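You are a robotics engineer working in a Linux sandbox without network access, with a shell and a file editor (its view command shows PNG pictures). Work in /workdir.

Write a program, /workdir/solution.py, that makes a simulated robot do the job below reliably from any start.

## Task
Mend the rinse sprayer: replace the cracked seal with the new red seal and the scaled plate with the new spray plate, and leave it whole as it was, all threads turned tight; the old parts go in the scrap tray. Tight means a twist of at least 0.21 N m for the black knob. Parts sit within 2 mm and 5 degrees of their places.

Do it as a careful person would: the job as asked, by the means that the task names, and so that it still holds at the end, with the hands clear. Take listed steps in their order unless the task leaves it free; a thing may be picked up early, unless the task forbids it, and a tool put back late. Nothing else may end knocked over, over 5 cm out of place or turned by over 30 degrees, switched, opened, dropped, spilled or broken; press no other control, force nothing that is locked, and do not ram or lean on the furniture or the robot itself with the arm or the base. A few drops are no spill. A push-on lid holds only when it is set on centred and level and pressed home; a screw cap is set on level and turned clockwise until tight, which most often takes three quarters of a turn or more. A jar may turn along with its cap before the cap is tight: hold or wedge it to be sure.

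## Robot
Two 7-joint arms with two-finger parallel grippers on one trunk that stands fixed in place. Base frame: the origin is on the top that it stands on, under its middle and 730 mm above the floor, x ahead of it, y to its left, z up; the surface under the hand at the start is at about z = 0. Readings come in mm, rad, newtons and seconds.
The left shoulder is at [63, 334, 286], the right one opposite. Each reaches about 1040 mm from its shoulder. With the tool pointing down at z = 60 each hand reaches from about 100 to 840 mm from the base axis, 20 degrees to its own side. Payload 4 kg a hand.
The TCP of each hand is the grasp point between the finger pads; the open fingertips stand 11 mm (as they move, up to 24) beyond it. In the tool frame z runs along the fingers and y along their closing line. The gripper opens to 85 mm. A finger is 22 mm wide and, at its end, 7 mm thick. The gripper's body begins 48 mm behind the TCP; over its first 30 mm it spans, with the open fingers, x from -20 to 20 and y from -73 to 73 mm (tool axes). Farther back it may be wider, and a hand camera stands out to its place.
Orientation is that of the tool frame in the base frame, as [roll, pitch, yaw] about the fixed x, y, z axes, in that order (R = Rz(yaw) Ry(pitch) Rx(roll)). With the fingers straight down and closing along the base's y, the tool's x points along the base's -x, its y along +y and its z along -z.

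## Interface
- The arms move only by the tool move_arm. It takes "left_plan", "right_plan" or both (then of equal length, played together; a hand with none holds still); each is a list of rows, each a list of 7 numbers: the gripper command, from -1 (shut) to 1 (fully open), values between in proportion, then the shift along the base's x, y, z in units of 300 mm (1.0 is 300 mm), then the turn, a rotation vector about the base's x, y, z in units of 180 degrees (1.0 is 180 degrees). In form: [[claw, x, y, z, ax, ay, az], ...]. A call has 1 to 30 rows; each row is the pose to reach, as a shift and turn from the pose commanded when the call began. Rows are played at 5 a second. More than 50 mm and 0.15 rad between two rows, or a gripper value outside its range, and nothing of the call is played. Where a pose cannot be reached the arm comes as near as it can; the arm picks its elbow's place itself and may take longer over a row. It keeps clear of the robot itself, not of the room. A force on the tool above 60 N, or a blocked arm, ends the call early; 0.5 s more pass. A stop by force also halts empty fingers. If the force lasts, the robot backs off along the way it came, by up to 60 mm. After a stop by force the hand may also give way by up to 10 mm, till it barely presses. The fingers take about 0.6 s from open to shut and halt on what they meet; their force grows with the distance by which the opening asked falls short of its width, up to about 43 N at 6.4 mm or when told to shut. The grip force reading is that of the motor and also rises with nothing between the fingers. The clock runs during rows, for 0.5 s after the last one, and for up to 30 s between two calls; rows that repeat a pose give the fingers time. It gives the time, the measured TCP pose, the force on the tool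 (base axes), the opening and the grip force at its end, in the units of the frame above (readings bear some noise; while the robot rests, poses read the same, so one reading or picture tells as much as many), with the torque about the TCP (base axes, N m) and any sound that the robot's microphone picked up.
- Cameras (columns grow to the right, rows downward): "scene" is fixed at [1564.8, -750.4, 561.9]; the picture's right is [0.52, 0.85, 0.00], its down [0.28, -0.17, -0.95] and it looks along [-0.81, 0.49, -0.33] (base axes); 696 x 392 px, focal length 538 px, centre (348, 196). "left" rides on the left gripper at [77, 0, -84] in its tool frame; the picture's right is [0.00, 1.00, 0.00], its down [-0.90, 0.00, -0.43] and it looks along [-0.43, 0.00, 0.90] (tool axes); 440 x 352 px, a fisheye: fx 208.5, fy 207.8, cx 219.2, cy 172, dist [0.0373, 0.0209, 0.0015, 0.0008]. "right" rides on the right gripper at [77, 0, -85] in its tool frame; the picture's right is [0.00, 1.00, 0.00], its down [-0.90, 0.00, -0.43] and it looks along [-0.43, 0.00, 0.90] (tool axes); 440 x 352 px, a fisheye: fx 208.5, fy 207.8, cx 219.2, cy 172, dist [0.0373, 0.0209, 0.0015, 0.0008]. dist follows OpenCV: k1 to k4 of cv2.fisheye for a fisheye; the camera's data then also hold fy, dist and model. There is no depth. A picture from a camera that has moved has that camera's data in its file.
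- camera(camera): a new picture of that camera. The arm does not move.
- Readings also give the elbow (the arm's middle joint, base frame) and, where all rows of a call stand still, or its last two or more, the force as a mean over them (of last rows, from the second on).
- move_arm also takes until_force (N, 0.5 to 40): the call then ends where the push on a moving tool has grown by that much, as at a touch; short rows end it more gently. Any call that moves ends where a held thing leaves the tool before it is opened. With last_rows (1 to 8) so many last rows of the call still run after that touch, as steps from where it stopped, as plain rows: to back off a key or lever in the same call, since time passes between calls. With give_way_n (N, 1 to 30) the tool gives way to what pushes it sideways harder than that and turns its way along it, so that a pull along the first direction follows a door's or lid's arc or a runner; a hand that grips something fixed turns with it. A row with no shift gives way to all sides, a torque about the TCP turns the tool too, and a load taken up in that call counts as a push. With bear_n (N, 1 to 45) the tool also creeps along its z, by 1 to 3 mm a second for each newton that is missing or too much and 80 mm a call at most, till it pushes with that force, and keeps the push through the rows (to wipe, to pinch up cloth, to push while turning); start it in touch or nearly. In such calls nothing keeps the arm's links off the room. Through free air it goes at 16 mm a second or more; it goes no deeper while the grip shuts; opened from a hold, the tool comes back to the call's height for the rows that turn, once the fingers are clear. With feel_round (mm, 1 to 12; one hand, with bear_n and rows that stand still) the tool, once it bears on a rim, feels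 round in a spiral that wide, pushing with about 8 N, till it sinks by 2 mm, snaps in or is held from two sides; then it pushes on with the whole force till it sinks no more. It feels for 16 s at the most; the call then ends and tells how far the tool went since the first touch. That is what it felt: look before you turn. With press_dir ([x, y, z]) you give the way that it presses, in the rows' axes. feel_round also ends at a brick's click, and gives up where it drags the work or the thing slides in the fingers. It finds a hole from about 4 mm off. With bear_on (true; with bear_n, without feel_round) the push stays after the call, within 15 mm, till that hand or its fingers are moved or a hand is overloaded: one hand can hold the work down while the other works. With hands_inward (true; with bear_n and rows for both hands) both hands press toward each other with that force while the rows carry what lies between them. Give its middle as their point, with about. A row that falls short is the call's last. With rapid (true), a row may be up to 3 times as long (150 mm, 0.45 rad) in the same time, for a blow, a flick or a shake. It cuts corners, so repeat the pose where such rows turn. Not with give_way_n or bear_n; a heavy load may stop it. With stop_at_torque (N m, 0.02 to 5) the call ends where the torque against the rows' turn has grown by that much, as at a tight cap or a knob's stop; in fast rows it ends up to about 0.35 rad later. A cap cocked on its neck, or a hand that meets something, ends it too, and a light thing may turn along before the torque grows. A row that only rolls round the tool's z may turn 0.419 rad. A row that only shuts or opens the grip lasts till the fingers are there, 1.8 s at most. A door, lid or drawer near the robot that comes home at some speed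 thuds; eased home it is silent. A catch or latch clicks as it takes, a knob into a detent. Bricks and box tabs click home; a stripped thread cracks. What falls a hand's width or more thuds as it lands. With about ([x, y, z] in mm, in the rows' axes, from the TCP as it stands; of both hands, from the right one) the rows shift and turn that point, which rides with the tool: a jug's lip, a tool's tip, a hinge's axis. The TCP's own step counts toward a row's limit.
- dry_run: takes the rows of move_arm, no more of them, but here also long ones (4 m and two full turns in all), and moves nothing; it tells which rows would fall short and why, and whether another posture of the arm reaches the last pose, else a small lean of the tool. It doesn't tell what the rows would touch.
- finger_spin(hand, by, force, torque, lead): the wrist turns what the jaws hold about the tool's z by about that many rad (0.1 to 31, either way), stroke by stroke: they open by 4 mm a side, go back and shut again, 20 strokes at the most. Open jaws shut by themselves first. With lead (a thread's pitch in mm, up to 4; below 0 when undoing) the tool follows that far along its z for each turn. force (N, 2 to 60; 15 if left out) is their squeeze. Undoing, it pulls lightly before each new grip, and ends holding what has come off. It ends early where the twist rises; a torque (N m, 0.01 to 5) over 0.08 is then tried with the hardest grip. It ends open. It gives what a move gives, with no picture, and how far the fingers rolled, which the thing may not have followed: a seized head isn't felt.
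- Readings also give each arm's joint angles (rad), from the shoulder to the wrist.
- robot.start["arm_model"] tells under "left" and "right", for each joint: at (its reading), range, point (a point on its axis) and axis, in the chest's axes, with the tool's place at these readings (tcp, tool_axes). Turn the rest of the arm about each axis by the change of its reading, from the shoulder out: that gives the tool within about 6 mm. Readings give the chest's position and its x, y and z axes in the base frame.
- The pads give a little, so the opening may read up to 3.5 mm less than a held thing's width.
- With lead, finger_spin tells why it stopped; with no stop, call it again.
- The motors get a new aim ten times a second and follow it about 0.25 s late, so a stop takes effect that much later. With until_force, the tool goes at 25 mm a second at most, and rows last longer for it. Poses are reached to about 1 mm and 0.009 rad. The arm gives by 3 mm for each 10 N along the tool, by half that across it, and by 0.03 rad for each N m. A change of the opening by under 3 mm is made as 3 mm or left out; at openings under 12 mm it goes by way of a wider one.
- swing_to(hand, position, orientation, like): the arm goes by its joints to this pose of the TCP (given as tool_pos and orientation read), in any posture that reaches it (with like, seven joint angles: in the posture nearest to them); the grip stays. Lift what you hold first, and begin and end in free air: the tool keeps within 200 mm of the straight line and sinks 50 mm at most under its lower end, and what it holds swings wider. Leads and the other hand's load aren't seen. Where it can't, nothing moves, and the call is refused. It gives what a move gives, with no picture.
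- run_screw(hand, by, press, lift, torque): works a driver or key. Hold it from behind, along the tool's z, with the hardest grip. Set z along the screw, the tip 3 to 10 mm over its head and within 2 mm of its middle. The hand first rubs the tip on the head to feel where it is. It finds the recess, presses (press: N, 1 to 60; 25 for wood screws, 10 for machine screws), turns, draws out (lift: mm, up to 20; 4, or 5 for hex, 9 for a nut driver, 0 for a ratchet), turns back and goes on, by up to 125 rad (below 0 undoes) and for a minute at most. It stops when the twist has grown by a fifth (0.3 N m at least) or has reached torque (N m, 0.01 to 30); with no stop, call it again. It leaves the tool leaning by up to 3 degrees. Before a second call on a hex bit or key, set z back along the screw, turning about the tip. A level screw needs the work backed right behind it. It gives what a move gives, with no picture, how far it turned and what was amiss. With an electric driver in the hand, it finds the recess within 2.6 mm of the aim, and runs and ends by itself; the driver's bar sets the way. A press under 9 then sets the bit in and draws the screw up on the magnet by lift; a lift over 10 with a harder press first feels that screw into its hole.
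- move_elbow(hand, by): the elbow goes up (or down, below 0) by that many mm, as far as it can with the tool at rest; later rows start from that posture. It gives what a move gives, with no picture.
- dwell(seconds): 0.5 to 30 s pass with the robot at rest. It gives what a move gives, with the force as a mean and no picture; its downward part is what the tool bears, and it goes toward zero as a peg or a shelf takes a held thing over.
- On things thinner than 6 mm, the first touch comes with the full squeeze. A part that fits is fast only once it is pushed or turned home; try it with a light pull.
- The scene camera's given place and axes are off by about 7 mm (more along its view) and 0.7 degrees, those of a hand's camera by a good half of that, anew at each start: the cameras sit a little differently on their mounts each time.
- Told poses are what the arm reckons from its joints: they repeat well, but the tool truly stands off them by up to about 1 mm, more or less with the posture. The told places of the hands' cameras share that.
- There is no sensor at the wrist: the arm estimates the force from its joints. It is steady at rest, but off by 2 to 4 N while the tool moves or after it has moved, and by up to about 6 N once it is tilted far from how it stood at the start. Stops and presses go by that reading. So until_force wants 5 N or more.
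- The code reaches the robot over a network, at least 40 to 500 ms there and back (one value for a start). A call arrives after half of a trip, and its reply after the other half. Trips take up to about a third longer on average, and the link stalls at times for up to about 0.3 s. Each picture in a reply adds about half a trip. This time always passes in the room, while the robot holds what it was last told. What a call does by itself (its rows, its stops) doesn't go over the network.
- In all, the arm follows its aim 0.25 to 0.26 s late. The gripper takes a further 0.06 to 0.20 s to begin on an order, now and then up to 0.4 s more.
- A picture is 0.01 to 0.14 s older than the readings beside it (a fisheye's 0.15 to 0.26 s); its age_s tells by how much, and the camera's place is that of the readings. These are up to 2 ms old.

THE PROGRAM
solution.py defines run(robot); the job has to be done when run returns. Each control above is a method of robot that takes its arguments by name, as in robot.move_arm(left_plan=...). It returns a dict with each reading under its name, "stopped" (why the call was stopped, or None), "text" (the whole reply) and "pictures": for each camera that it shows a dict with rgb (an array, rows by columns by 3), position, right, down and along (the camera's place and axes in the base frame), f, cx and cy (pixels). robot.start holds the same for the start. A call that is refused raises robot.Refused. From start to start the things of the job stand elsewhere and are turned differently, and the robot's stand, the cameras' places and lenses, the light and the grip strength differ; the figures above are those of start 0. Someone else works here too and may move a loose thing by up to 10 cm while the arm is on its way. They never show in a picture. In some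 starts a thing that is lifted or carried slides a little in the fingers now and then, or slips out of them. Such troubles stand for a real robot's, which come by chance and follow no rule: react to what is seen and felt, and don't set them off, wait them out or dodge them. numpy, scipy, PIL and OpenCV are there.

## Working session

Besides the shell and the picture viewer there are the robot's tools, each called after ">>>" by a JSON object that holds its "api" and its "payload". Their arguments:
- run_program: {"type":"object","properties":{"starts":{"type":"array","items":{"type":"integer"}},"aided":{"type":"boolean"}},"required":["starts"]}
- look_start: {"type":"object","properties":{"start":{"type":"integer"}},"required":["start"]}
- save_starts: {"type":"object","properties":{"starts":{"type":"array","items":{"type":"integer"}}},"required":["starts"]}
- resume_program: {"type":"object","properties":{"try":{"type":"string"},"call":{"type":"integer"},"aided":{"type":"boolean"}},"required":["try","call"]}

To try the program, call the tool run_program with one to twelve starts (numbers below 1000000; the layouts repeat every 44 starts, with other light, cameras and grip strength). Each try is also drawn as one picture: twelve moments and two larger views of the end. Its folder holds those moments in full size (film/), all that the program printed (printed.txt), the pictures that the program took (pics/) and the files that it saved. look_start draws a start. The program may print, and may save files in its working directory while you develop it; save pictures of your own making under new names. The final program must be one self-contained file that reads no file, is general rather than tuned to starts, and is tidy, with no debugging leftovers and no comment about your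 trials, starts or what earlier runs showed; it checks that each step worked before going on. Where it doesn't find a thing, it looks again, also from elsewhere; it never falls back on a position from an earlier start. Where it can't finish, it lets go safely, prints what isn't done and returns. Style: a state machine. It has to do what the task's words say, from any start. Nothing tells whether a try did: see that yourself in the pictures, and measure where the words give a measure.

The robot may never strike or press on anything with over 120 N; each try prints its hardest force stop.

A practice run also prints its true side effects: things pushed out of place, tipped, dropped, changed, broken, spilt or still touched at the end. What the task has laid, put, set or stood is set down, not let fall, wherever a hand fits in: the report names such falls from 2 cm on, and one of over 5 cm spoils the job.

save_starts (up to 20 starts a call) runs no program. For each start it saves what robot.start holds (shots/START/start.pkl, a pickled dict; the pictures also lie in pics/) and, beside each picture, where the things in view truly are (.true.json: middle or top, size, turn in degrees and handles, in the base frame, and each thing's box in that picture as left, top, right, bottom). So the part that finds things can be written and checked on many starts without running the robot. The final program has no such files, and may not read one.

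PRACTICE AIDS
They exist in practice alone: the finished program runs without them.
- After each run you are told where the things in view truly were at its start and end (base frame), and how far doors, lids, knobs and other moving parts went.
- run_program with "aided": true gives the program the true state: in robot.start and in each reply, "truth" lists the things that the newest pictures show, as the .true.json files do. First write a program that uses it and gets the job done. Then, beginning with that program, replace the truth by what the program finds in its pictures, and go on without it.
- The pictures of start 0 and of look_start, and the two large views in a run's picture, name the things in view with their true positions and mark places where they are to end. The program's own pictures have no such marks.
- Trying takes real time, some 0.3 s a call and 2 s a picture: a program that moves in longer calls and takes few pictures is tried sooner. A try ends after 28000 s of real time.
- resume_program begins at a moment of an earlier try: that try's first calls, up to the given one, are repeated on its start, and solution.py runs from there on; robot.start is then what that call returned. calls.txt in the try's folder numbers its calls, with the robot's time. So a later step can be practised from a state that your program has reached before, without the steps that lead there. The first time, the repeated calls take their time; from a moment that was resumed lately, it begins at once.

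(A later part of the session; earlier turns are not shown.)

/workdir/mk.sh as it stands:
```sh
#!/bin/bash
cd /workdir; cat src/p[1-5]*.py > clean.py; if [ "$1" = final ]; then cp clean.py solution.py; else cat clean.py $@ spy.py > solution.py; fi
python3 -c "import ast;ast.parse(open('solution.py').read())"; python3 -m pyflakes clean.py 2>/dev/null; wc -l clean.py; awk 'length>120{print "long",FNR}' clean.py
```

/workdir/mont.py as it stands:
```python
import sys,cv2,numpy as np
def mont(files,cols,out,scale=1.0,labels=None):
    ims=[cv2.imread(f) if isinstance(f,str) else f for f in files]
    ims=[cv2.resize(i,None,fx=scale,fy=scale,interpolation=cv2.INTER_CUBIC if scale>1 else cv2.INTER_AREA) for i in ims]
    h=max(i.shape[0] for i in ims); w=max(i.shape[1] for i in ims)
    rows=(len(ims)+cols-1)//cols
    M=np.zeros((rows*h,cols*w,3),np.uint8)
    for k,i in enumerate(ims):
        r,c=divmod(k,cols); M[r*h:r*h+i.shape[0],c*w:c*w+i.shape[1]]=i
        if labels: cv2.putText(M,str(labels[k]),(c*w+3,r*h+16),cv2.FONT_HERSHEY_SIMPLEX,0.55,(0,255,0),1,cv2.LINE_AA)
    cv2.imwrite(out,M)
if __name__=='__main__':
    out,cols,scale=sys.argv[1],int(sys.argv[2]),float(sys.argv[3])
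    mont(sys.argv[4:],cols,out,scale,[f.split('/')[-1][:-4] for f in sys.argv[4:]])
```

```bash
cd /workdir && ./mk.sh final && cp solution.py old/clean017.py && tail -5 solution.py && cat lg.sh tr.sh && cat spy.py
```

```text
1333 clean.py
                raise


def run(robot):
    Job(robot).run()
#!/bin/bash
# lg.sh run [head]
sed 's/blue guard ring/ring/g; s/black knob/knob/g; s/the //g' runs/$1/log.txt | cut -c1-110 | head -${2:-60} | tr '\n' ' ' | sed 's/  */ /g'; echo
#!/bin/bash
# troubles of a batch: each trouble with the state before it
for d in runs/$1_*; do echo -n "${d#runs/}: "; awk '/\]  +[^ ]/ && $0 ~ /\]   /{print p " =>" substr($0,index($0,"]")+2)} {p=$0}' $d/log.txt | sed 's/blue guard ring/ring/g; s/black knob/knob/g; s/the //g; s/ [0-9]*s\]/]/' | cut -c1-100 | head -${2:-5} | tr '\n' ';' | sed 's/  */ /g'; echo; done


# ---- development wrapper: records every call, picture and truth ----
import builtins as _b, pickle as _pk, time as _tm, traceback as _tb
_LOG=open('log.txt','w')
class _Spy:
    def __init__(s,r):
        s._r=r; s.Refused=r.Refused; s.rec=[]; s.start=s._note('start',{},r.start)
    def _note(s,name,kw,rep):
        s.rec.append(dict(name=name,kw={k:v for k,v in kw.items()},rep={k:v for k,v in rep.items() if k!='text' or name in('finger_spin','swing_to')},tag=TAG[0]))
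        return rep
    def __getattr__(s,n):
        f=getattr(s._r,n)
        return lambda **kw: s._note(n,kw,f(**kw))
TAG=['']; _SPY=[None]; MAXT=globals().get('MAXT',(5,1300))
def print(*a):
    t=[r['rep']['t'] for r in _SPY[0].rec if 't' in r['rep']][-1]
    if not str(a[0]).startswith(' '): TAG[0]=str(a[0])
    _b.print(f'[{len(_SPY[0].rec)-1} {t:.0f}s]',*a,file=_LOG,flush=True)
_rec=Job.recover; _NT=[0]
def _rec2(s):
    _rec(s); _NT[0]+=1
    if _NT[0]>=MAXT[0] or [r['rep']['t'] for r in _SPY[0].rec if 't' in r['rep']][-1]>MAXT[1]: raise SystemExit('too many troubles')
Job.recover=_rec2
_run=run; _init=Job.__init__; _JOB=[None]
def _init2(s,r): _init(s,r); _JOB[0]=s
Job.__init__=_init2
def run(robot):
    _SPY[0]=sp=_Spy(robot)
    try: _run(sp)
    except SystemExit as e: print(' ABORT',e)
    except Exception:
        print(_tb.format_exc()); raise
    finally:
        sp.rec[0]['mounts']={a.side:a.mount for a in _JOB[0].arms}
        _pk.dump(sp.rec,open('rec.pkl','wb'))
        _b.print(open('log.txt').read().strip().split('\n')[-1][:200])
```

>>> {"api": "run_program", "payload": {"starts": [220,221,222,223,224,225,226,227,228,229,230,231]}}

```text
start 220: the program ran to its end; ended at 1520 s after 598 calls; force stops 0; side effects: none; picture: runs/017_start220/film.png
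truly, at the start (base frame, mm): rinse sprayer middle [655.0, -242.0, 85.0], turned -11.0 degrees; red seal middle [854.0, -109.0, 13.0], turned 71.0 degrees; spray plate middle [688.0, -120.0, 14.0], turned -89.0 degrees; blue guard ring middle [655.0, -242.0, 141.0], turned -11.0 degrees; black knob middle [655.0, -242.0, 152.0], turned -11.0 degrees; cracked seal middle [655.0, -242.0, 118.0], turned -11.0 degrees; scaled plate middle [655.0, -242.0, 129.0], turned -11.0 degrees; scrap tray top [310.0, -200.0, 12.0], turned 0.0 degrees; scrap tray middle [310.0, -200.0, 21.0], turned 0.0 degrees; sprayer leaflet middle [576.0, 146.0, 133.0], turned 16.0 degrees; yellow prep board middle [610.0, -200.0, 4.0], turned 0.0 degrees
truly, at the end (base frame, mm): rinse sprayer middle [655.0, -242.0, 85.0], turned -11.0 degrees; red seal middle [654.0, -242.0, 118.0], turned 74.0 degrees; spray plate middle [653.0, -101.0, 14.0], turned 24.0 degrees; blue guard ring middle [483.0, -268.0, 14.0], turned -27.0 degrees; black knob middle [508.0, -124.0, 21.0], turned 3.0 degrees; cracked seal middle [358.0, -217.0, 17.0], turned -43.0 degrees; scaled plate middle [321.0, -174.0, 18.0], turned 66.0 degrees; scrap tray top [310.0, -200.0, 12.0], turned 0.0 degrees; scrap tray middle [310.0, -200.0, 21.0], turned 0.0 degrees
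survey
calibrate
unscrew: black knob
set aside: black knob
lift off: blue guard ring
set aside: blue guard ring
lift off: scaled plate
scrap: scaled plate
lift off: cracked seal
scrap: cracked seal
fetch: red seal
set aside: red seal
  the red seal is not in the fingers
search: red seal
examine: red seal
fetch: red seal
fit: red seal
fetch: spray plate
  the spray plate is not in the fingers
search: spray plate
examine: spray plate
fetch: spray plate
set aside: spray plate
examine: spray plate
fetch: spray plate
set aside: spray plate
examine: spray plate
fetch: spray plate
set aside: spray plate
examine: spray plate
fetch: spray plate
set aside: spray plate
examine: spray plate
fetch: spray plate
set aside: spray plate
examine: spray plate
fetch: spray plate
set aside: spray plate
examine: spray plate
fetch: spray plate
set aside: spray plate
examine: spray plate
fetch: spray plate
set aside: spray plate
examine: spray plate
fetch: spray plate
  the spray plate is not in the fingers
search: spray plate
examine: spray plate
fetch: spray plate
set aside: spray plate
examine: spray plate
fetch: spray plate
  the fingers did not close on the spray plate
examine: spray plate
fetch: spray plate
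set aside: spray plate
  the spray plate is not in the fingers
search: spray plate
examine: spray plate
fetch: spray plate
set aside: spray plate
examine: spray plate
fetch: spray plate
set aside: spray plate
examine: spray plate
fetch: spray plate
set aside: spray plate
examine: spray plate
fetch: spray plate
set aside: spray plate
examine: spray plate
fetch: spray plate
  the spray plate is not in the fingers
search: spray plate
examine: spray plate
fetch: spray plate
set aside: spray plate
examine: spray plate
fetch: spray plate
set aside: spray plate
examine: spray plate
fetch: spray plate
set aside: spray plate
examine: spray plate
fetch: spray plate
Not done: fit: spray plate; fit: blue guard ring; fit: black knob; tighten: black knob; inspect

start 221: the program ran to its end; ended at 1336 s after 269 calls; force stops 0; side effects: none; picture: runs/017_start221/film.png
truly, at the start (base frame, mm): rinse sprayer middle [630.0, 267.0, 85.0], turned -148.0 degrees; red seal middle [588.0, 109.0, 13.0], turned -179.0 degrees; spray plate middle [429.0, 148.0, 14.0], turned 47.0 degrees; blue guard ring middle [630.0, 267.0, 141.0], turned -148.0 degrees; black knob middle [630.0, 267.0, 152.0], turned -148.0 degrees; cracked seal middle [630.0, 267.0, 118.0], turned -148.0 degrees; scaled plate middle [630.0, 267.0, 129.0], turned -148.0 degrees; scrap tray top [890.0, 200.0, 12.0], turned -180.0 degrees; sprayer leaflet middle [525.0, -133.0, 133.0], turned 171.0 degrees; yellow prep board middle [590.0, 200.0, 4.0], turned -180.0 degrees
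truly, at the end (base frame, mm): rinse sprayer middle [630.0, 267.0, 85.0], turned -148.0 degrees; red seal middle [630.0, 267.0, 118.0], turned 165.0 degrees; spray plate middle [630.0, 268.0, 129.0], turned 66.0 degrees; blue guard ring middle [630.0, 267.0, 141.0], turned -150.0 degrees; black knob middle [630.0, 267.0, 152.0], turned 83.0 degrees; cracked seal middle [913.0, 204.0, 17.0], turned -155.0 degrees; scaled plate middle [849.0, 181.0, 18.0], turned -174.0 degrees; scrap tray top [890.0, 200.0, 12.0], turned 180.0 degrees
survey
calibrate
unscrew: black knob
set aside: black knob
lift off: blue guard ring
set aside: blue guard ring
lift off: scaled plate
scrap: scaled plate
lift off: cracked seal
scrap: cracked seal
fetch: red seal
fit: red seal
fetch: spray plate
fit: spray plate
fetch: blue guard ring
fit: blue guard ring
fetch: black knob
fit: black knob
tighten: black knob
inspect
  the knob or the ring is out of place
unscrew: black knob
set aside: black knob
lift off: blue guard ring
fit: blue guard ring
fetch: black knob
fit: black knob
tighten: black knob
inspect
The sprayer is mended.

start 222: the program ran to its end; ended at 874 s after 219 calls; force stops 0; side effects: none; picture: runs/017_start222/film.png
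truly, at the start (base frame, mm): rinse sprayer middle [426.0, 36.0, 85.0], turned 103.0 degrees; red seal middle [586.0, 273.0, 13.0], turned 63.0 degrees; spray plate middle [424.0, 169.0, 14.0], turned 99.0 degrees; blue guard ring middle [426.0, 36.0, 141.0], turned 103.0 degrees; black knob middle [426.0, 36.0, 152.0], turned 103.0 degrees; cracked seal middle [426.0, 36.0, 118.0], turned 103.0 degrees; scaled plate middle [426.0, 36.0, 129.0], turned 103.0 degrees; scrap tray top [500.0, -290.0, 12.0], turned 90.0 degrees; scrap tray middle [500.0, -290.0, 21.0], turned 90.0 degrees; yellow prep board middle [500.0, 10.0, 4.0], turned 90.0 degrees; sprayer leaflet middle [177.0, -16.0, 133.0], turned 91.0 degrees
truly, at the end (base frame, mm): rinse sprayer middle [426.0, 36.0, 85.0], turned 104.0 degrees; red seal middle [426.0, 36.0, 118.0], turned 30.0 degrees; spray plate middle [426.0, 37.0, 129.0], turned 111.0 degrees; blue guard ring middle [427.0, 37.0, 141.0], turned 102.0 degrees; black knob middle [426.0, 36.0, 152.0], turned -128.0 degrees; cracked seal middle [494.0, -246.0, 17.0], turned -2.0 degrees; scaled plate middle [523.0, -301.0, 18.0], turned 63.0 degrees; scrap tray top [500.0, -290.0, 12.0], turned 90.0 degrees
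truly, parts that move: brown carton back bottom flap turns from 90 (shut) to 0 (open) degrees: 0 at the start, 0 to 0 on the way, 0 at the end; brown carton left bottom flap turns from 90 (shut) to 0 (open) degrees: 0 at the start, 0 to 0 on the way, 0 at the end; brown carton front bottom flap turns from 90 (shut) to 0 (open) degrees: 0 at the start, 0 to 0 on the way, 0 at the end
survey
calibrate
unscrew: black knob
set aside: black knob
lift off: blue guard ring
set aside: blue guard ring
lift off: scaled plate
scrap: scaled plate
lift off: cracked seal
scrap: cracked seal
fetch: red seal
fit: red seal
fetch: spray plate
fit: spray plate
fetch: blue guard ring
fit: blue guard ring
fetch: black knob
fit: black knob
tighten: black knob
inspect
The sprayer is mended.

start 223: the program ran to its end; ended at 957 s after 236 calls; force stops 0; side effects: none; picture: runs/017_start223/film.png
truly, at the start (base frame, mm): rinse sprayer middle [519.0, 54.0, 85.0], turned 27.0 degrees; red seal middle [715.0, 94.0, 13.0], turned -7.0 degrees; spray plate middle [440.0, 185.0, 14.0], turned -26.0 degrees; blue guard ring middle [519.0, 54.0, 141.0], turned 27.0 degrees; black knob middle [519.0, 54.0, 152.0], turned 27.0 degrees; cracked seal middle [519.0, 54.0, 118.0], turned 27.0 degrees; scaled plate middle [519.0, 54.0, 129.0], turned 27.0 degrees; scrap tray top [301.0, -113.0, 12.0], turned 45.0 degrees; sprayer leaflet middle [283.0, 299.0, 133.0], turned 44.0 degrees; yellow prep board middle [515.0, 98.0, 4.0], turned 45.0 degrees; scrap tray middle [301.0, -113.0, 21.0], turned 45.0 degrees
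truly, at the end (base frame, mm): rinse sprayer middle [519.0, 54.0, 85.0], turned 27.0 degrees; red seal middle [519.0, 55.0, 118.0], turned 4.0 degrees; spray plate middle [518.0, 54.0, 129.0], turned -33.0 degrees; blue guard ring middle [520.0, 55.0, 141.0], turned 25.0 degrees; black knob middle [519.0, 54.0, 152.0], turned -25.0 degrees; cracked seal middle [328.0, -80.0, 17.0], turned 57.0 degrees; scaled plate middle [309.0, -139.0, 18.0], turned -57.0 degrees; scrap tray top [301.0, -113.0, 12.0], turned 45.0 degrees; sprayer leaflet middle [283.0, 299.0, 133.0], turned 44.0 degrees
survey
calibrate
unscrew: black knob
set aside: black knob
lift off: blue guard ring
set aside: blue guard ring
lift off: scaled plate
scrap: scaled plate
lift off: cracked seal
scrap: cracked seal
fetch: red seal
set aside: red seal
fetch: red seal
fit: red seal
fetch: spray plate
fit: spray plate
fetch: blue guard ring
fit: blue guard ring
fetch: black knob
fit: black knob
tighten: black knob
inspect
The sprayer is mended.

start 224: the program ran to its end; ended at 869 s after 242 calls; force stops 0; side effects: none; picture: runs/017_start224/film.png
truly, at the start (base frame, mm): rinse sprayer middle [515.0, 58.0, 85.0], turned 23.0 degrees; red seal middle [724.0, 80.0, 13.0], turned 101.0 degrees; spray plate middle [638.0, 201.0, 14.0], turned 71.0 degrees; blue guard ring middle [515.0, 58.0, 141.0], turned 23.0 degrees; black knob middle [515.0, 58.0, 152.0], turned 23.0 degrees; cracked seal middle [515.0, 58.0, 118.0], turned 23.0 degrees; scaled plate middle [515.0, 58.0, 129.0], turned 23.0 degrees; scrap tray top [283.0, -129.0, 12.0], turned 45.0 degrees; sprayer leaflet middle [325.0, 342.0, 133.0], turned 48.0 degrees; yellow prep board middle [496.0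, 82.0, 4.0], turned 45.0 degrees; scrap tray middle [283.0, -129.0, 21.0], turned 45.0 degrees
truly, at the end (base frame, mm): rinse sprayer middle [515.0, 58.0, 85.0], turned 23.0 degrees; red seal middle [515.0, 58.0, 118.0], turned 111.0 degrees; spray plate middle [515.0, 58.0, 129.0], turned 52.0 degrees; blue guard ring middle [515.0, 57.0, 141.0], turned 23.0 degrees; black knob middle [515.0, 58.0, 152.0], turned -42.0 degrees; cracked seal middle [262.0, -117.0, 17.0], turned -52.0 degrees; scaled plate middle [322.0, -126.0, 18.0], turned -33.0 degrees; scrap tray top [283.0, -129.0, 12.0], turned 45.0 degrees; sprayer leaflet middle [325.0, 342.0, 133.0], turned 48.0 degrees
survey
calibrate
unscrew: black knob
set aside: black knob
lift off: blue guard ring
set aside: blue guard ring
lift off: scaled plate
scrap: scaled plate
lift off: cracked seal
scrap: cracked seal
fetch: red seal
set aside: red seal
fetch: red seal
  the red seal is not between the fingers
fetch: red seal
fit: red seal
fetch: spray plate
fit: spray plate
fetch: blue guard ring
fit: blue guard ring
fetch: black knob
fit: black knob
tighten: black knob
inspect
The sprayer is mended.

start 225: the program ran to its end; ended at 814 s after 211 calls; force stops 0; side effects: none; picture: runs/017_start225/film.png
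truly, at the start (base frame, mm): rinse sprayer middle [447.0, -2.0, 85.0], turned 94.0 degrees; red seal middle [654.0, 140.0, 13.0], turned -142.0 degrees; spray plate middle [413.0, 132.0, 14.0], turned 51.0 degrees; blue guard ring middle [447.0, -2.0, 141.0], turned 94.0 degrees; black knob middle [447.0, -2.0, 152.0], turned 94.0 degrees; cracked seal middle [447.0, -2.0, 118.0], turned 94.0 degrees; scaled plate middle [447.0, -2.0, 129.0], turned 94.0 degrees; scrap tray top [500.0, -290.0, 12.0], turned 90.0 degrees; scrap tray middle [500.0, -290.0, 21.0], turned 90.0 degrees; sprayer leaflet middle [182.0, 15.0, 133.0], turned 93.0 degrees; yellow prep board middle [500.0, 10.0, 4.0], turned 90.0 degrees
truly, at the end (base frame, mm): rinse sprayer middle [447.0, -2.0, 85.0], turned 94.0 degrees; red seal middle [447.0, -3.0, 118.0], turned -164.0 degrees; spray plate middle [446.0, -2.0, 129.0], turned 39.0 degrees; blue guard ring middle [447.0, -3.0, 141.0], turned 93.0 degrees; black knob middle [447.0, -2.0, 152.0], turned -139.0 degrees; cracked seal middle [495.0, -247.0, 17.0], turned -6.0 degrees; scaled plate middle [524.0, -302.0, 18.0], turned 57.0 degrees; scrap tray top [500.0, -290.0, 12.0], turned 90.0 degrees
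survey
calibrate
unscrew: black knob
set aside: black knob
lift off: blue guard ring
set aside: blue guard ring
lift off: scaled plate
scrap: scaled plate
lift off: cracked seal
scrap: cracked seal
fetch: red seal
fit: red seal
fetch: spray plate
fit: spray plate
fetch: blue guard ring
fit: blue guard ring
fetch: black knob
fit: black knob
tighten: black knob
inspect
The sprayer is mended.

start 226: the program ran to its end; ended at 798 s after 198 calls; force stops 0; side effects: none; picture: runs/017_start226/film.png
truly, at the start (base frame, mm): rinse sprayer middle [609.0, 210.0, 85.0], turned 129.0 degrees; red seal middle [395.0, 362.0, 13.0], turned -166.0 degrees; spray plate middle [383.0, 244.0, 14.0], turned -129.0 degrees; blue guard ring middle [608.0, 210.0, 141.0], turned 129.0 degrees; black knob middle [609.0, 210.0, 152.0], turned 129.0 degrees; cracked seal middle [608.0, 210.0, 118.0], turned 129.0 degrees; scaled plate middle [608.0, 210.0, 129.0], turned 129.0 degrees; scrap tray top [890.0, 200.0, 12.0], turned -180.0 degrees; sprayer leaflet middle [516.0, -131.0, 133.0], turned 174.0 degrees; yellow prep board middle [590.0, 200.0, 4.0], turned -180.0 degrees
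truly, at the end (base frame, mm): rinse sprayer middle [609.0, 211.0, 85.0], turned 129.0 degrees; red seal middle [608.0, 211.0, 118.0], turned 175.0 degrees; spray plate middle [608.0, 210.0, 129.0], turned -128.0 degrees; blue guard ring middle [608.0, 210.0, 141.0], turned 127.0 degrees; black knob middle [609.0, 211.0, 152.0], turned 68.0 degrees; cracked seal middle [914.0, 212.0, 17.0], turned 137.0 degrees; scaled plate middle [850.0, 181.0, 18.0], turned 113.0 degrees; scrap tray top [890.0, 200.0, 12.0], turned -180.0 degrees
survey
calibrate
unscrew: black knob
set aside: black knob
lift off: blue guard ring
set aside: blue guard ring
lift off: scaled plate
scrap: scaled plate
lift off: cracked seal
scrap: cracked seal
fetch: red seal
fit: red seal
fetch: spray plate
fit: spray plate
fetch: blue guard ring
fit: blue guard ring
fetch: black knob
fit: black knob
tighten: black knob
inspect
The sprayer is mended.

start 227: the program ran to its end; ended at 871 s after 213 calls; force stops 0; side effects: none; picture: runs/017_start227/film.png
truly, at the start (base frame, mm): rinse sprayer middle [443.0, -41.0, 85.0], turned 62.0 degrees; red seal middle [586.0, -69.0, 13.0], turned -115.0 degrees; spray plate middle [439.0, 112.0, 14.0], turned -48.0 degrees; blue guard ring middle [443.0, -41.0, 141.0], turned 62.0 degrees; black knob middle [443.0, -41.0, 152.0], turned 62.0 degrees; cracked seal middle [443.0, -41.0, 118.0], turned 62.0 degrees; scaled plate middle [443.0, -41.0, 129.0], turned 62.0 degrees; scrap tray top [492.0, -380.0, 12.0], turned 90.0 degrees; sprayer leaflet middle [180.0, -22.0, 133.0], turned 90.0 degrees; yellow prep board middle [494.0, -80.0, 4.0], turned 90.0 degrees; scrap tray middle [492.0, -380.0, 21.0], turned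 90.0 degrees
truly, at the end (base frame, mm): rinse sprayer middle [443.0, -41.0, 85.0], turned 62.0 degrees; red seal middle [444.0, -41.0, 118.0], turned -105.0 degrees; spray plate middle [443.0, -41.0, 129.0], turned -53.0 degrees; blue guard ring middle [443.0, -42.0, 141.0], turned 61.0 degrees; black knob middle [443.0, -41.0, 152.0], turned -170.0 degrees; cracked seal middle [485.0, -422.0, 17.0], turned 86.0 degrees; scaled plate middle [516.0, -369.0, 18.0], turned 21.0 degrees; scrap tray top [492.0, -380.0, 12.0], turned 90.0 degrees; scrap tray middle [492.0, -380.0, 21.0], turned 90.0 degrees
survey
calibrate
unscrew: black knob
set aside: black knob
lift off: blue guard ring
set aside: blue guard ring
lift off: scaled plate
scrap: scaled plate
lift off: cracked seal
scrap: cracked seal
fetch: red seal
fit: red seal
fetch: spray plate
fit: spray plate
fetch: blue guard ring
fit: blue guard ring
fetch: black knob
fit: black knob
tighten: black knob
inspect
The sprayer is mended.

start 228: the program ran to its end; ended at 932 s after 222 calls; force stops 0; side effects: none; picture: runs/017_start228/film.png
truly, at the start (base frame, mm): rinse sprayer middle [478.0, -13.0, 85.0], turned 130.0 degrees; red seal middle [541.0, 261.0, 13.0], turned 109.0 degrees; spray plate middle [399.0, 259.0, 14.0], turned 160.0 degrees; blue guard ring middle [478.0, -13.0, 141.0], turned 130.0 degrees; black knob middle [478.0, -13.0, 152.0], turned 130.0 degrees; cracked seal middle [478.0, -13.0, 118.0], turned 130.0 degrees; scaled plate middle [478.0, -13.0, 129.0], turned 130.0 degrees; scrap tray top [493.0, -257.0, 12.0], turned 90.0 degrees; scrap tray middle [493.0, -257.0, 21.0], turned 90.0 degrees; sprayer leaflet middle [187.0, 63.0, 133.0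], turned 92.0 degrees; yellow prep board middle [492.0, 43.0, 4.0], turned 90.0 degrees
truly, at the end (base frame, mm): rinse sprayer middle [478.0, -14.0, 85.0], turned 130.0 degrees; red seal middle [479.0, -14.0, 118.0], turned 79.0 degrees; spray plate middle [478.0, -14.0, 129.0], turned 125.0 degrees; blue guard ring middle [478.0, -13.0, 141.0], turned -142.0 degrees; black knob middle [478.0, -14.0, 152.0], turned 68.0 degrees; cracked seal middle [487.0, -214.0, 17.0], turned 25.0 degrees; scaled plate middle [517.0, -269.0, 18.0], turned 91.0 degrees; scrap tray top [493.0, -257.0, 12.0], turned 90.0 degrees
truly, parts that move: brown carton left bottom flap turns from 90 (shut) to 0 (open) degrees: 0 at the start, 0 to 0 on the way, 0 at the end; brown carton front bottom flap turns from 90 (shut) to 0 (open) degrees: 0 at the start, 0 to 0 on the way, 0 at the end; brown carton back bottom flap turns from 90 (shut) to 0 (open) degrees: 0 at the start, 0 to 0 on the way, 0 at the end
survey
calibrate
unscrew: black knob
set aside: black knob
lift off: blue guard ring
set aside: blue guard ring
lift off: scaled plate
scrap: scaled plate
lift off: cracked seal
scrap: cracked seal
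fetch: red seal
fit: red seal
fetch: spray plate
  the spray plate is not between the fingers
fetch: spray plate
fit: spray plate
fetch: blue guard ring
fit: blue guard ring
fetch: black knob
fit: black knob
tighten: black knob
inspect
The sprayer is mended.

start 229: the program ran to its end; ended at 774 s after 191 calls; force stops 0; side effects: none; picture: runs/017_start229/film.png
truly, at the start (base frame, mm): rinse sprayer middle [486.0, 173.0, 85.0], turned 71.0 degrees; red seal middle [634.0, 274.0, 13.0], turned -2.0 degrees; spray plate middle [570.0, 369.0, 14.0], turned 53.0 degrees; blue guard ring middle [486.0, 173.0, 141.0], turned 71.0 degrees; black knob middle [486.0, 173.0, 152.0], turned 71.0 degrees; cracked seal middle [486.0, 173.0, 118.0], turned 71.0 degrees; scaled plate middle [486.0, 173.0, 129.0], turned 71.0 degrees; scrap tray top [489.0, -173.0, 12.0], turned 90.0 degrees; scrap tray middle [489.0, -173.0, 21.0], turned 90.0 degrees; sprayer leaflet middle [202.0, 45.0, 133.0], turned 90.0 degrees; yellow prep board middle [490.0, 127.0, 4.0], turned 90.0 degrees
truly, at the end (base frame, mm): rinse sprayer middle [486.0, 173.0, 85.0], turned 71.0 degrees; red seal middle [486.0, 173.0, 118.0], turned -19.0 degrees; spray plate middle [487.0, 173.0, 129.0], turned 28.0 degrees; blue guard ring middle [487.0, 173.0, 141.0], turned 68.0 degrees; black knob middle [486.0, 173.0, 152.0], turned -169.0 degrees; cracked seal middle [465.0, -203.0, 17.0], turned 119.0 degrees; scaled plate middle [513.0, -161.0, 18.0], turned 89.0 degrees; scrap tray top [489.0, -173.0, 12.0], turned 90.0 degrees
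survey
calibrate
unscrew: black knob
set aside: black knob
lift off: blue guard ring
set aside: blue guard ring
lift off: scaled plate
scrap: scaled plate
lift off: cracked seal
scrap: cracked seal
fetch: red seal
fit: red seal
fetch: spray plate
fit: spray plate
fetch: blue guard ring
fit: blue guard ring
fetch: black knob
fit: black knob
tighten: black knob
inspect
The sprayer is mended.

start 230: the program ran to its end; ended at 790 s after 196 calls; force stops 0; side effects: none; picture: runs/017_start230/film.png
truly, at the start (base frame, mm): rinse sprayer middle [570.0, 240.0, 85.0], turned -153.0 degrees; red seal middle [392.0, 97.0, 13.0], turned -46.0 degrees; spray plate middle [401.0, 277.0, 14.0], turned 41.0 degrees; blue guard ring middle [570.0, 240.0, 141.0], turned -153.0 degrees; black knob middle [570.0, 240.0, 152.0], turned -153.0 degrees; cracked seal middle [570.0, 240.0, 118.0], turned -153.0 degrees; scaled plate middle [570.0, 240.0, 129.0], turned -153.0 degrees; scrap tray top [890.0, 200.0, 12.0], turned -180.0 degrees; sprayer leaflet middle [534.0, -138.0, 133.0], turned -173.0 degrees
truly, at the end (base frame, mm): rinse sprayer middle [570.0, 240.0, 85.0], turned -153.0 degrees; red seal middle [571.0, 240.0, 118.0], turned -21.0 degrees; spray plate middle [570.0, 240.0, 129.0], turned 39.0 degrees; blue guard ring middle [571.0, 241.0, 141.0], turned -154.0 degrees; black knob middle [570.0, 240.0, 152.0], turned -39.0 degrees; cracked seal middle [914.0, 205.0, 17.0], turned -156.0 degrees; scaled plate middle [847.0, 182.0, 18.0], turned -174.0 degrees; scrap tray top [890.0, 200.0, 12.0], turned 180.0 degrees
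truly, parts that move: brown carton back bottom flap turns from 90 (shut) to 0 (open) degrees: 0 at the start, 0 to 0 on the way, 0 at the end; brown carton right bottom flap turns from 90 (shut) to 0 (open) degrees: -0 at the start, -0 to -0 on the way, -0 at the end; brown carton back wall turns from 90 (shut) to 0 (open) degrees: 178 at the start, 178 to 178 on the way, 178 at the end; brown carton left bottom flap turns from 90 (shut) to 0 (open) degrees: 0 at the start, 0 to 0 on the way, 0 at the end; brown carton left wall turns from 90 (shut) to 0 (open) degrees: 2 at the start, 2 to 2 on the way, 2 at the end
survey
calibrate
unscrew: black knob
set aside: black knob
lift off: blue guard ring
set aside: blue guard ring
lift off: scaled plate
scrap: scaled plate
lift off: cracked seal
scrap: cracked seal
fetch: red seal
fit: red seal
fetch: spray plate
fit: spray plate
fetch: blue guard ring
fit: blue guard ring
fetch: black knob
fit: black knob
tighten: black knob
inspect
The sprayer is mended.

start 231: the program ran to its end; ended at 846 s after 214 calls; force stops 0; side effects: none; picture: runs/017_start231/film.png
truly, at the start (base frame, mm): rinse sprayer middle [494.0, -88.0, 85.0], turned 111.0 degrees; red seal middle [617.0, 241.0, 13.0], turned -123.0 degrees; spray plate middle [438.0, 49.0, 14.0], turned -162.0 degrees; blue guard ring middle [494.0, -88.0, 141.0], turned 111.0 degrees; black knob middle [494.0, -88.0, 152.0], turned 111.0 degrees; cracked seal middle [494.0, -88.0, 118.0], turned 111.0 degrees; scaled plate middle [494.0, -88.0, 129.0], turned 111.0 degrees; scrap tray top [500.0, -290.0, 12.0], turned 90.0 degrees; sprayer leaflet middle [184.0, 34.0, 133.0], turned 93.0 degrees; yellow prep board middle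 [500.0, 10.0, 4.0], turned 90.0 degrees; scrap tray middle [500.0, -290.0, 21.0], turned 90.0 degrees
truly, at the end (base frame, mm): rinse sprayer middle [494.0, -88.0, 85.0], turned 111.0 degrees; red seal middle [495.0, -89.0, 118.0], turned -161.0 degrees; spray plate middle [494.0, -89.0, 129.0], turned 178.0 degrees; blue guard ring middle [494.0, -88.0, 141.0], turned 110.0 degrees; black knob middle [494.0, -88.0, 152.0], turned -129.0 degrees; cracked seal middle [494.0, -249.0, 17.0], turned 21.0 degrees; scaled plate middle [524.0, -302.0, 18.0], turned 85.0 degrees; scrap tray top [500.0, -290.0, 12.0], turned 90.0 degrees
truly, parts that move: brown carton left wall turns from 90 (shut) to 0 (open) degrees: 2 at the start, 2 to 2 on the way, 2 at the end; brown carton back wall turns from 90 (shut) to 0 (open) degrees: 178 at the start, 178 to 178 on the way, 178 at the end; brown carton left bottom flap turns from 90 (shut) to 0 (open) degrees: 0 at the start, 0 to 0 on the way, 0 at the end; brown carton front bottom flap turns from 90 (shut) to 0 (open) degrees: 0 at the start, 0 to 0 on the way, 0 at the end; brown carton back bottom flap turns from 90 (shut) to 0 (open) degrees: 0 at the start, 0 to 0 on the way, 0 at the end; brown carton right bottom flap turns from 90 (shut) to 0 (open) degrees: -0 at the start, -0 to -0 on the way, -0 at the end
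survey
calibrate
unscrew: black knob
set aside: black knob
lift off: blue guard ring
set aside: blue guard ring
lift off: scaled plate
scrap: scaled plate
lift off: cracked seal
scrap: cracked seal
fetch: red seal
fit: red seal
fetch: spray plate
fit: spray plate
fetch: blue guard ring
fit: blue guard ring
fetch: black knob
fit: black knob
tighten: black knob
inspect
The sprayer is mended.
```

View /workdir/runs/017_start220/film.png

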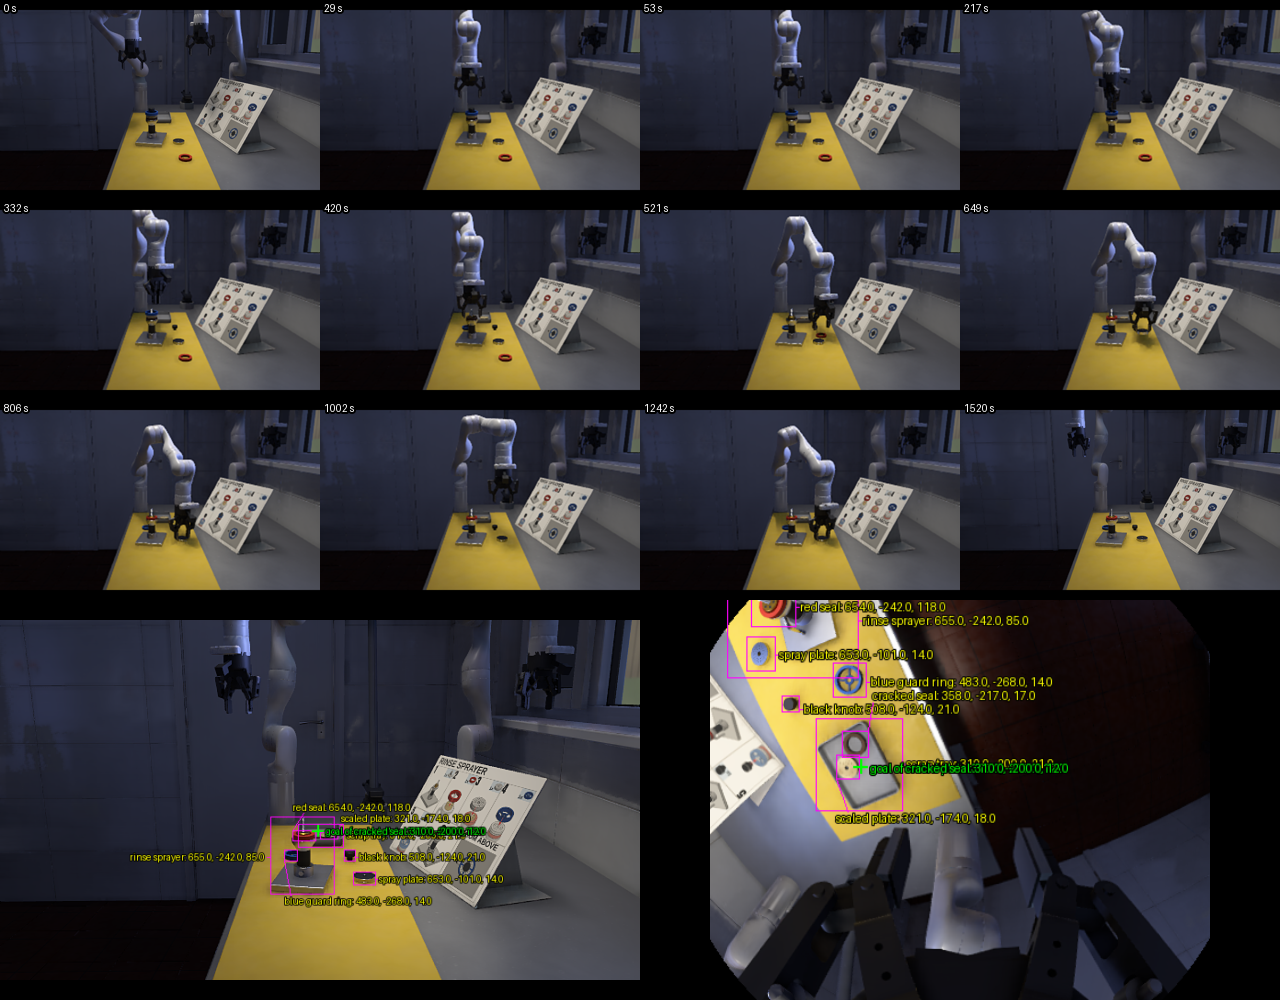

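```bash
cd /workdir && cat slips.py && python3 slips.py 2>&1 | tail -50 | cut -c1-170; cat h_drop.py; cat dr.py; ls runs/017_start220 runs/017_start220/pics | head -20
```

```text
from rr import *
import glob
for f in sorted(glob.glob('runs/0*/rec.pkl')):
    run=f.split('/')[1]
    if run<sys.argv[1]: continue
    rec=R(run)
    for i,r in enumerate(rec):
        rep=r['rep']
        if 'left the tool' in (rep.get('stopped') or ''):
            h=side(r); p=[q['rep'] for q in rec[:i] if h+'_tool_pos' in q['rep']][-1]
            T0={t['name']:t for t in p.get('truth') or [] if 'centre' in t}
            if not T0: print(run,i,r['tag'][:24],p[h+'_tool_pos'],rep[h+'_tool_pos']); continue
            n=min((n for n in T0 if n.split()[-1] in('seal','plate','ring','knob')),key=lambda n:np.linalg.norm(np.array(T0[n]['centre'])-p[h+'_tool_pos']+[0,0,17]))
            t=[t for q in rec[i+1:i+25] for t in q['rep'].get('truth') or [] if t['name']==n][:1]
            print(run[1:3],run[9:],i,r['tag'][:9],n,'z',round(p[h+'_tool_pos'][2]),round(rep[h+'_tool_pos'][2]),'g',p[h+'_gripper_force'],*[(x['centre'],x['tilt']) for x in t],'off',*[round(float(np.hypot(*(np.array(x['centre'])-rep[h+'_tool_pos'])[:2]))) for x in t])
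Traceback (most recent call last):
  File "/workdir/slips.py", line 5, in <module>
    if run<sys.argv[1]: continue
           ~~~~~~~~^^^
IndexError: list index out of range

# ---- development harness: lets parts go at awkward places and has the job recover them
MAXT=(60,1450)
_Job=Job
class Job(_Job):
    def __init__(s,robot):
        super().__init__(robot)
        s.rng=np.random.default_rng(int(robot.start['pictures']['scene']['rgb'].sum())%100003)
        tests=[(State.FIT,RING),(State.FIT,KNOB),(State.FIT,NEW_PLATE)]
        s.steps=list(STEPS[:4])
        for k in range(4):
            s.steps+=[tests[i] for i in s.rng.permutation(3)]
            if k==0: s.steps+=[(State.SCRAP,OLD_PLATE)]
            if k==1: s.steps+=[(State.SCRAP,OLD_SEAL)]
        s.dropped=False; s.n=0
    def tr(s,part):
        for r in _SPY[0].rec[::-1]:
            for t in r['rep'].get('truth') or []:
                if t['name']==part.name and 'centre' in t: return f"{[int(c) for c in t['centre']]} tilt {t['tilt']}"
    def next_state(s,step,part):
        s.n+=s.dropped
        if s.n>13 and not s.arm.hold:
            print(f"  RESULT FAIL {part.name} {s.tr(part)}"); s.dropped=False; s.n=0
            s.steps=[x for x in s.steps if x[1] is not part]
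            raise_next[0]=1
        if _SPY[0].rec[-1]['rep'].get('t',0)>MAXT[1]: raise SystemExit('time')
        return super().next_state(step,part)
    def run(s):
        for _ in range(400):
            if not s.steps: break
            step,part=s.steps[0]; raise_next[0]=0
            state=s.next_state(step,part)
            if raise_next[0]: s.lie=None; continue
            print(describe(state,part))
            try:
                getattr(s,state.name.lower())(part)
                if state is step: s.steps.pop(0)
            except (Trouble,s.robot.Refused) as t:
                print(f"  {t}"); s.recover()
    def drop(s,part,kind):
        b,arm,rng=s.bench,s.arm,s.rng
        for _ in range(2000):
            xy=b.board.world(rng.uniform([-380,-115],[380,115]))
            ok={'foot':-25<b.foot.outside(xy)<25 and norm(xy-b.foot.centre)>45,'stud':norm(xy-b.foot.centre)<35,'tray':abs(b.tray.outside(xy))<22,'any':b.tray.outside(xy)>0}[kind]
            if ok and 330<arm.distance(xy)<780: break
        pose=Pose(at_height(xy,205),arm.azimuth(xy)+rng.uniform(-1.2,1.2),rng.uniform(-0.3,0.68))
        pose=replace(pose,place=pose.place-at_height((arm.hold.offset@pose.axes)[:2],0))
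        arm.go_over(pose)
        arm.opening=min(part.grip.opening+12,85); end=replace(arm.aim,place=arm.aim.place+at_height(30*unit(rng.uniform(0,7)),0))
        arm.play([arm.aim.towards(end,k) for k in (.2,.5,.8,1,1)]); arm.set_fingers(part.grip.squeeze); s.dropped=True; s.n=0
        print(f"  DROP {kind} {s.tr(part)}")
        arm.check_hold()
    def fit(s,part):
        if not s.dropped: s.drop(part,s.rng.choice(['foot','any','any','stud' if part is RING else 'foot']))
        print(f"  RESULT ok {part.name} n={s.n} {s.tr(part)}"); s.set_aside(part); s.dropped=False; s.n=0
    def scrap(s,part):
        if not s.dropped and s.arm.hold: s.drop(part,'tray')
        super().scrap(part); print(f"  RESULT ok {part.name} n={s.n} {s.tr(part)}"); s.dropped=False; s.n=0
raise_next=[0]
import sys,glob,re
AB={'search':'S','examine':'E','fetch':'F','set aside':'A','scrap':'C','fit':'T','lift off':'L','unscrew':'U'}
def short(t):
    for a,b in (('not in the fingers','slip'),('no room or reach','ROOM'),('is not seen','UNSEEN'),('not found','NOTFOUND'),('met something above','MET'),('did not close','NOCLOSE'),('not between','NOTBETW'),('in the way','INWAY'),('no bare','NOBARE'),('falls short','SHORT'),('was stopped','STOPPED'),('not in the tray','NOTTRAY')):
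        if a in t: return b
    return t[:30]
for f in sorted(glob.glob(f'runs/{sys.argv[1]}_*/log.txt')):
    cur=None; out=[]
    for l in open(f):
        m=re.match(r'\[(\d+) (\d+)s\] (.*)',l)
        if not m: continue
        i,t,x=int(m[1]),int(m[2]),m[3]
        if 'DROP' in x:
            d=re.search(r'DROP (\w+) (.*)',x); cur=[f"{f.split('start')[1][:3]}@{i} {part[:4] if part[:2]!='bl' else part.split()[-1]} {d[1]} {d[2].replace(', ',',').replace(' tilt ',' t')}:"]; first=True
        elif 'RESULT' in x and cur:
            r=re.search(r'RESULT (\w+).*tilt (\d+)',x); ok=r and r[1]=='ok' and (int(r[2])<8 or part[:2] in('sc','cr'))
            cur.append('=> '+('ok' if ok else 'BAD '+x[x.index('['):] if r else 'BAD'))
            if not ok or len(sys.argv)>2: print(*cur)
            else: out.append(cur[0].split(' ',1)[1].split(' [')[0]+cur[0][cur[0].index(']')+1:-1]+f'/{len(cur)-2}')
            cur=None
        elif x.startswith('  '):
            if cur and not first: cur[-1]+='!'+short(x.strip())
            elif not cur and 'ABORT' not in x: out.append(f'({i} {short(x.strip())})')
            first=False
        else:
            part=x.split(': ')[-1]
            if cur: cur.append(AB.get(x.split(':')[0],x)+(str(i) if x.startswith('exam') else ''))
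    if cur: print(*cur,'=> unfinished')
    print('   ok:',', '.join(out))
runs/017_start220:
calls.txt
film
film.png
pics
printed.txt
solution.py

runs/017_start220/pics:
000_left.json
000_left.png
000_right.json
000_right.png
000_scene.json
000_scene.png
008_right.json
008_right.png
011_right.json
011_right.png
014_right.json
```

```bash
cd /workdir && python3 slips.py 008 2>&1 | cut -c1-140 | grep -v '^16' | tail -60; cat t_ex.py t_show.py rr.py
```

```text
11 49 182 over blue blue guard ring z 188 180 g 2.6 ([448.0, 2.0, 141.0], 1) off 1
11 52 127 near red  red seal z 32 62 g 3.1 ([541.0, 260.0, 13.0], 0) off 1
11 56 67 top blue  blue guard ring z 208 201 g 9.2 ([423.0, 106.0, 164.0], 62) off 9
11 56 154 held spra spray plate z 205 205 g 47.3 ([477.0, 137.0, 26.0], 149) off 107
11 56 176 near blue blue guard ring z 52 59 g 14.6 ([464.0, -180.0, 30.0], 0) off 4
12 45 62 lifted blue guard ring z 206 204 g 37.3 ([335.0, 304.0, 14.0], 0) off 99
12 77 44 scene black knob z 207 205 g 41.6 ([491.0, -147.0, 21.0], 59) off 54
13 47 85 scrap: sc scaled plate z 205 205 g 37.3 ([424.0, -19.0, 26.0], 0) off 40
14 103 64 lift off: scaled plate z 146 178 g 48.1 ([554.0, -174.0, 129.0], 0) off 2
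14 106 122 fit: red  red seal z 204 205 g 1.6 ([593.0, 51.0, 13.0], 0) off 39
14 106 143 fetch: re red seal z 32 66 g 2.8 ([594.0, 50.0, 13.0], 0) off 1
14 106 171 set aside red seal z 47 31 g 2.2 ([572.0, 75.0, 13.0], 0) off 1
14 88 191 fetch: re red seal z 33 35 g 0.0 ([809.0, -125.0, 48.0], 0) off 3
14 88 339 set aside red seal z 49 33 g 2.5 ([808.0, -125.0, 13.0], 0) off 2
14 88 392 fetch: re red seal z 33 34 g 0.1 ([810.0, -126.0, 48.0], 0) off 4
14 88 420 set aside red seal z 49 33 g 2.0 ([809.0, -125.0, 13.0], 0) off 3
14 88 474 fetch: re red seal z 35 69 g 2.8 ([809.0, -126.0, 45.0], 1) off 3
14 88 582 set aside red seal z 49 33 g 1.8 ([808.0, -126.0, 13.0], 0) off 2
14 88 643 set aside red seal z 50 33 g 2.5 ([808.0, -125.0, 13.0], 0) off 2
14 88 804 fetch: re red seal z 49 33 g 2.2 ([809.0, -126.0, 13.0], 0) off 3
14 89 104 fetch: re red seal z 32 67 g 2.7 ([590.0, 109.0, 13.0], 0) off 3
14 89 128 set aside red seal z 48 31 g 3.6 ([541.0, 100.0, 13.0], 0) off 1
14 89 164 fit: spra spray plate z 205 205 g 43.3 ([490.0, 210.0, 14.0], 0) off 36
14 90 121 fetch: re red seal z 32 32 g 0.0 ([586.0, 273.0, 48.0], 0) off 0
14 91 137 fetch: re red seal z 32 67 g 3.2 ([361.0, 42.0, 13.0], 0) off 1
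14 92 124 set aside red seal z 57 34 g 2.4 ([461.0, -90.0, 13.0], 0) off 2
14 96 79 lift off: scaled plate z 146 176 g 41.1 ([478.0, -14.0, 129.0], 0) off 2
14 96 110 scrap: cr cracked seal z 205 204 g 13.2 ([370.0, -241.0, 13.0], 180) off 53
14 96 167 fetch: sp spray plate z 31 67 g 40.7 ([397.0, 258.0, 14.0], 0) off 3
15 132 107 set aside red seal z 50 33 g 3.1 ([607.0, -99.0, 13.0], 0) off 4
15 138 33 set aside black knob z 78 64 g 36.1 ([465.0, 146.0, 22.0], 90) off 12
15 138 53 set aside black knob z 218 217 g 36.2 ([417.0, 155.0, 21.0], 0) off 13
15 138 111 lift off: scaled plate z 146 162 g 35.5 ([608.0, 210.0, 129.0], 0) off 1
15 142 65 scrap: sc scaled plate z 206 204 g 40.3 ([790.0, 224.0, 28.0], 143) off 17
15 161 103 lift off: scaled plate z 147 178 g 43.2 ([427.0, 74.0, 129.0], 0) off 1
15 171 119 fetch: re red seal z 31 31 g 0.1 ([465.0, -293.0, 48.0], 0) off 0
15 171 140 fetch: sp spray plate z 31 67 g 44.8 ([706.0, -83.0, 14.0], 0) off 2
15 171 159 fetch: sp spray plate z 68 199 g 44.6 ([681.0, -80.0, 14.0], 0) off 15
from replay import *
import sys,glob,re
np.set_printoptions(precision=0,suppress=True,linewidth=200)
# every fit_lie of a batch, replayed from its pictures, against the truth
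src=open('t_sp.py').read().split("if __name__")[0]; exec(src)
PARTS={p.name:p for p in [KNOB,RING,OLD_PLATE,OLD_SEAL,NEW_SEAL,NEW_PLATE]}
def cases(batch):
  for f in sorted(glob.glob(f'runs/{batch}_*/rec.pkl')):
    run=f.split('/')[1]; starts=[(int(m[1]),m[2]) for m in re.finditer(r'\[(\d+) \d+s\] examine: (.*)',open(f'runs/{run}/log.txt').read())]
    rec=pickle.load(open(f,'rb')); seen=[]; K={}
    allv={}
    for i,r in enumerate(rec):
        K.update({t['name']:t for t in r['rep'].get('truth') or [] if 'centre' in t})
        if r['name']=='camera': allv[i]=dict(K)
    for i0,name in starts:
        idx=[i for i in allv if i>i0][:3]
        if len(idx)<3 or any(rec[i]['tag'][:7]!='examine' for i in idx) or idx[-1]>i0+10: continue
        T=allv[idx[-1]]; t=T[name]; key=(name,*np.round(np.array(t['centre'])/3),round(t['tilt']/5))
        if key in seen or t['centre'][2]<0: continue
        seen.append(key); c=rec[idx[0]]['kw']['camera']
        yield run,i0,PARTS[name],[(rec[i]['rep']['pictures'][c],rec[0]['mounts'][c]) for i in idx],T
if __name__=='__main__':
    C=[c for b in sys.argv[1:] for c in cases(b)]
    pickle.dump([(r,i,p.name,v,T) for r,i,p,v,T in C],open('cases.pkl','wb')); print(len(C))
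exec(open('t_lie.py').read().rsplit("if __name__",1)[0])
from mont import mont
PN={p.name:p for p in PARTS}; C=pickle.load(open('cases.pkl','rb'))
def show(ns,draw=None,cols=9,half=36,Z=4):
    ims=[];lab=[]
    for n in ns:
        run,i,name,V,T=C[n]; p=PN[name]; c=np.array(T[name]['centre'],float)
        for k,v in enumerate(V):
            v=View(*v); u=np.round(v.pixels(c)).astype(int); im=cv2.copyMakeBorder(v.picture['rgb'][:,:,::-1],60,60,60,60,0)[u[1]+60-half:u[1]+60+half,u[0]+60-half:u[0]+60+half]
            im=cv2.resize(im,None,fx=Z,fy=Z,interpolation=cv2.INTER_CUBIC) if im.size==(2*half)**2*3 else np.zeros((2*half*Z,2*half*Z,3),np.uint8)
            if draw:
                for q in draw(n,k,v,p,c):
                    for x in (np.asarray(q)-u+half+0.5)*Z: cv2.circle(im,(int(x[0]),int(x[1])),1,(255,0,255),-1)
            ims.append(im); lab.append(f"{n} t{T[name]['tilt']}" if k==0 else '')
    mont(ims,cols,'v/a.png',1.0,lab)
import pickle,sys,numpy as np,cv2
from mont import mont
_C={}
def R(run):
    if run not in _C: _C.clear(); _C[run]=pickle.load(open(f'/workdir/runs/{run}/rec.pkl','rb'))
    return _C[run]
def side(r):
    kw=r['kw']; return kw.get('hand') or kw.get('camera') or ('left' if 'left_plan' in kw else 'right')
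def line(run,i,names=()):
    r=R(run)[i]; rep=r['rep']; h=side(r); o=f"{i} {r['name'][:6]}"
    if h+'_tool_pos' in rep:
        g=lambda k:rep[h+'_'+k]
        o+=f" {h[0]} n{len(r['kw'].get(h+'_plan',[]))} {''.join(f'{k[:5]}={v} ' for k,v in r['kw'].items() if 'plan' not in k and k not in('hand','position','orientation','like','lead','force'))}t{rep['t']:.0f} p{g('tool_pos')} F{g('wrist_force')} w{g('grip_width')} g{g('gripper_force')} {(rep['stopped'] or '').replace('stopped in row','row')[:60]}"
        if 'fingers rolled' in rep: o+=f" rolled {rep['fingers rolled']}/{rep['strokes']}"
        if rep.get('heard'): o+=' HEARD '+str(rep['heard'])[:50]
    for t in rep.get('truth') or []:
        if 'centre' in t and any(n in t['name'] for n in names): o+=f" |{t['name'].split()[-1][:4]}{t['centre']} y{t['yaw']} t{t['tilt']}"
    return o.replace(', ',',').replace('.0,',',').replace('.0]',']')
def pics(items,cols=4,scale=1.0,out='v/a.png'):
    ims=[];lab=[]
    for run,i in items:
        rec=R(run)
        while rec[i]['name']!='camera': i-=1
        ims.append(np.ascontiguousarray(list(rec[i]['rep']['pictures'].values())[0]['rgb'][:,:,::-1])); lab.append(f"{run[-4:].lstrip('start')} {i} {rec[i]['tag'][:22]}")
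    mont(ims,cols,out,scale,lab)
if __name__=='__main__':
    run=sys.argv[1]
    if run=='pics': pics([(a.split(':')[0],int(i)) for a in sys.argv[3:] for i in a.split(':')[1].split(',')],int(sys.argv[2]))
    else:
        for i in range(int(sys.argv[2]),min(int(sys.argv[3])+1,len(R(run)))): print(line(run,i,sys.argv[4:]))
```

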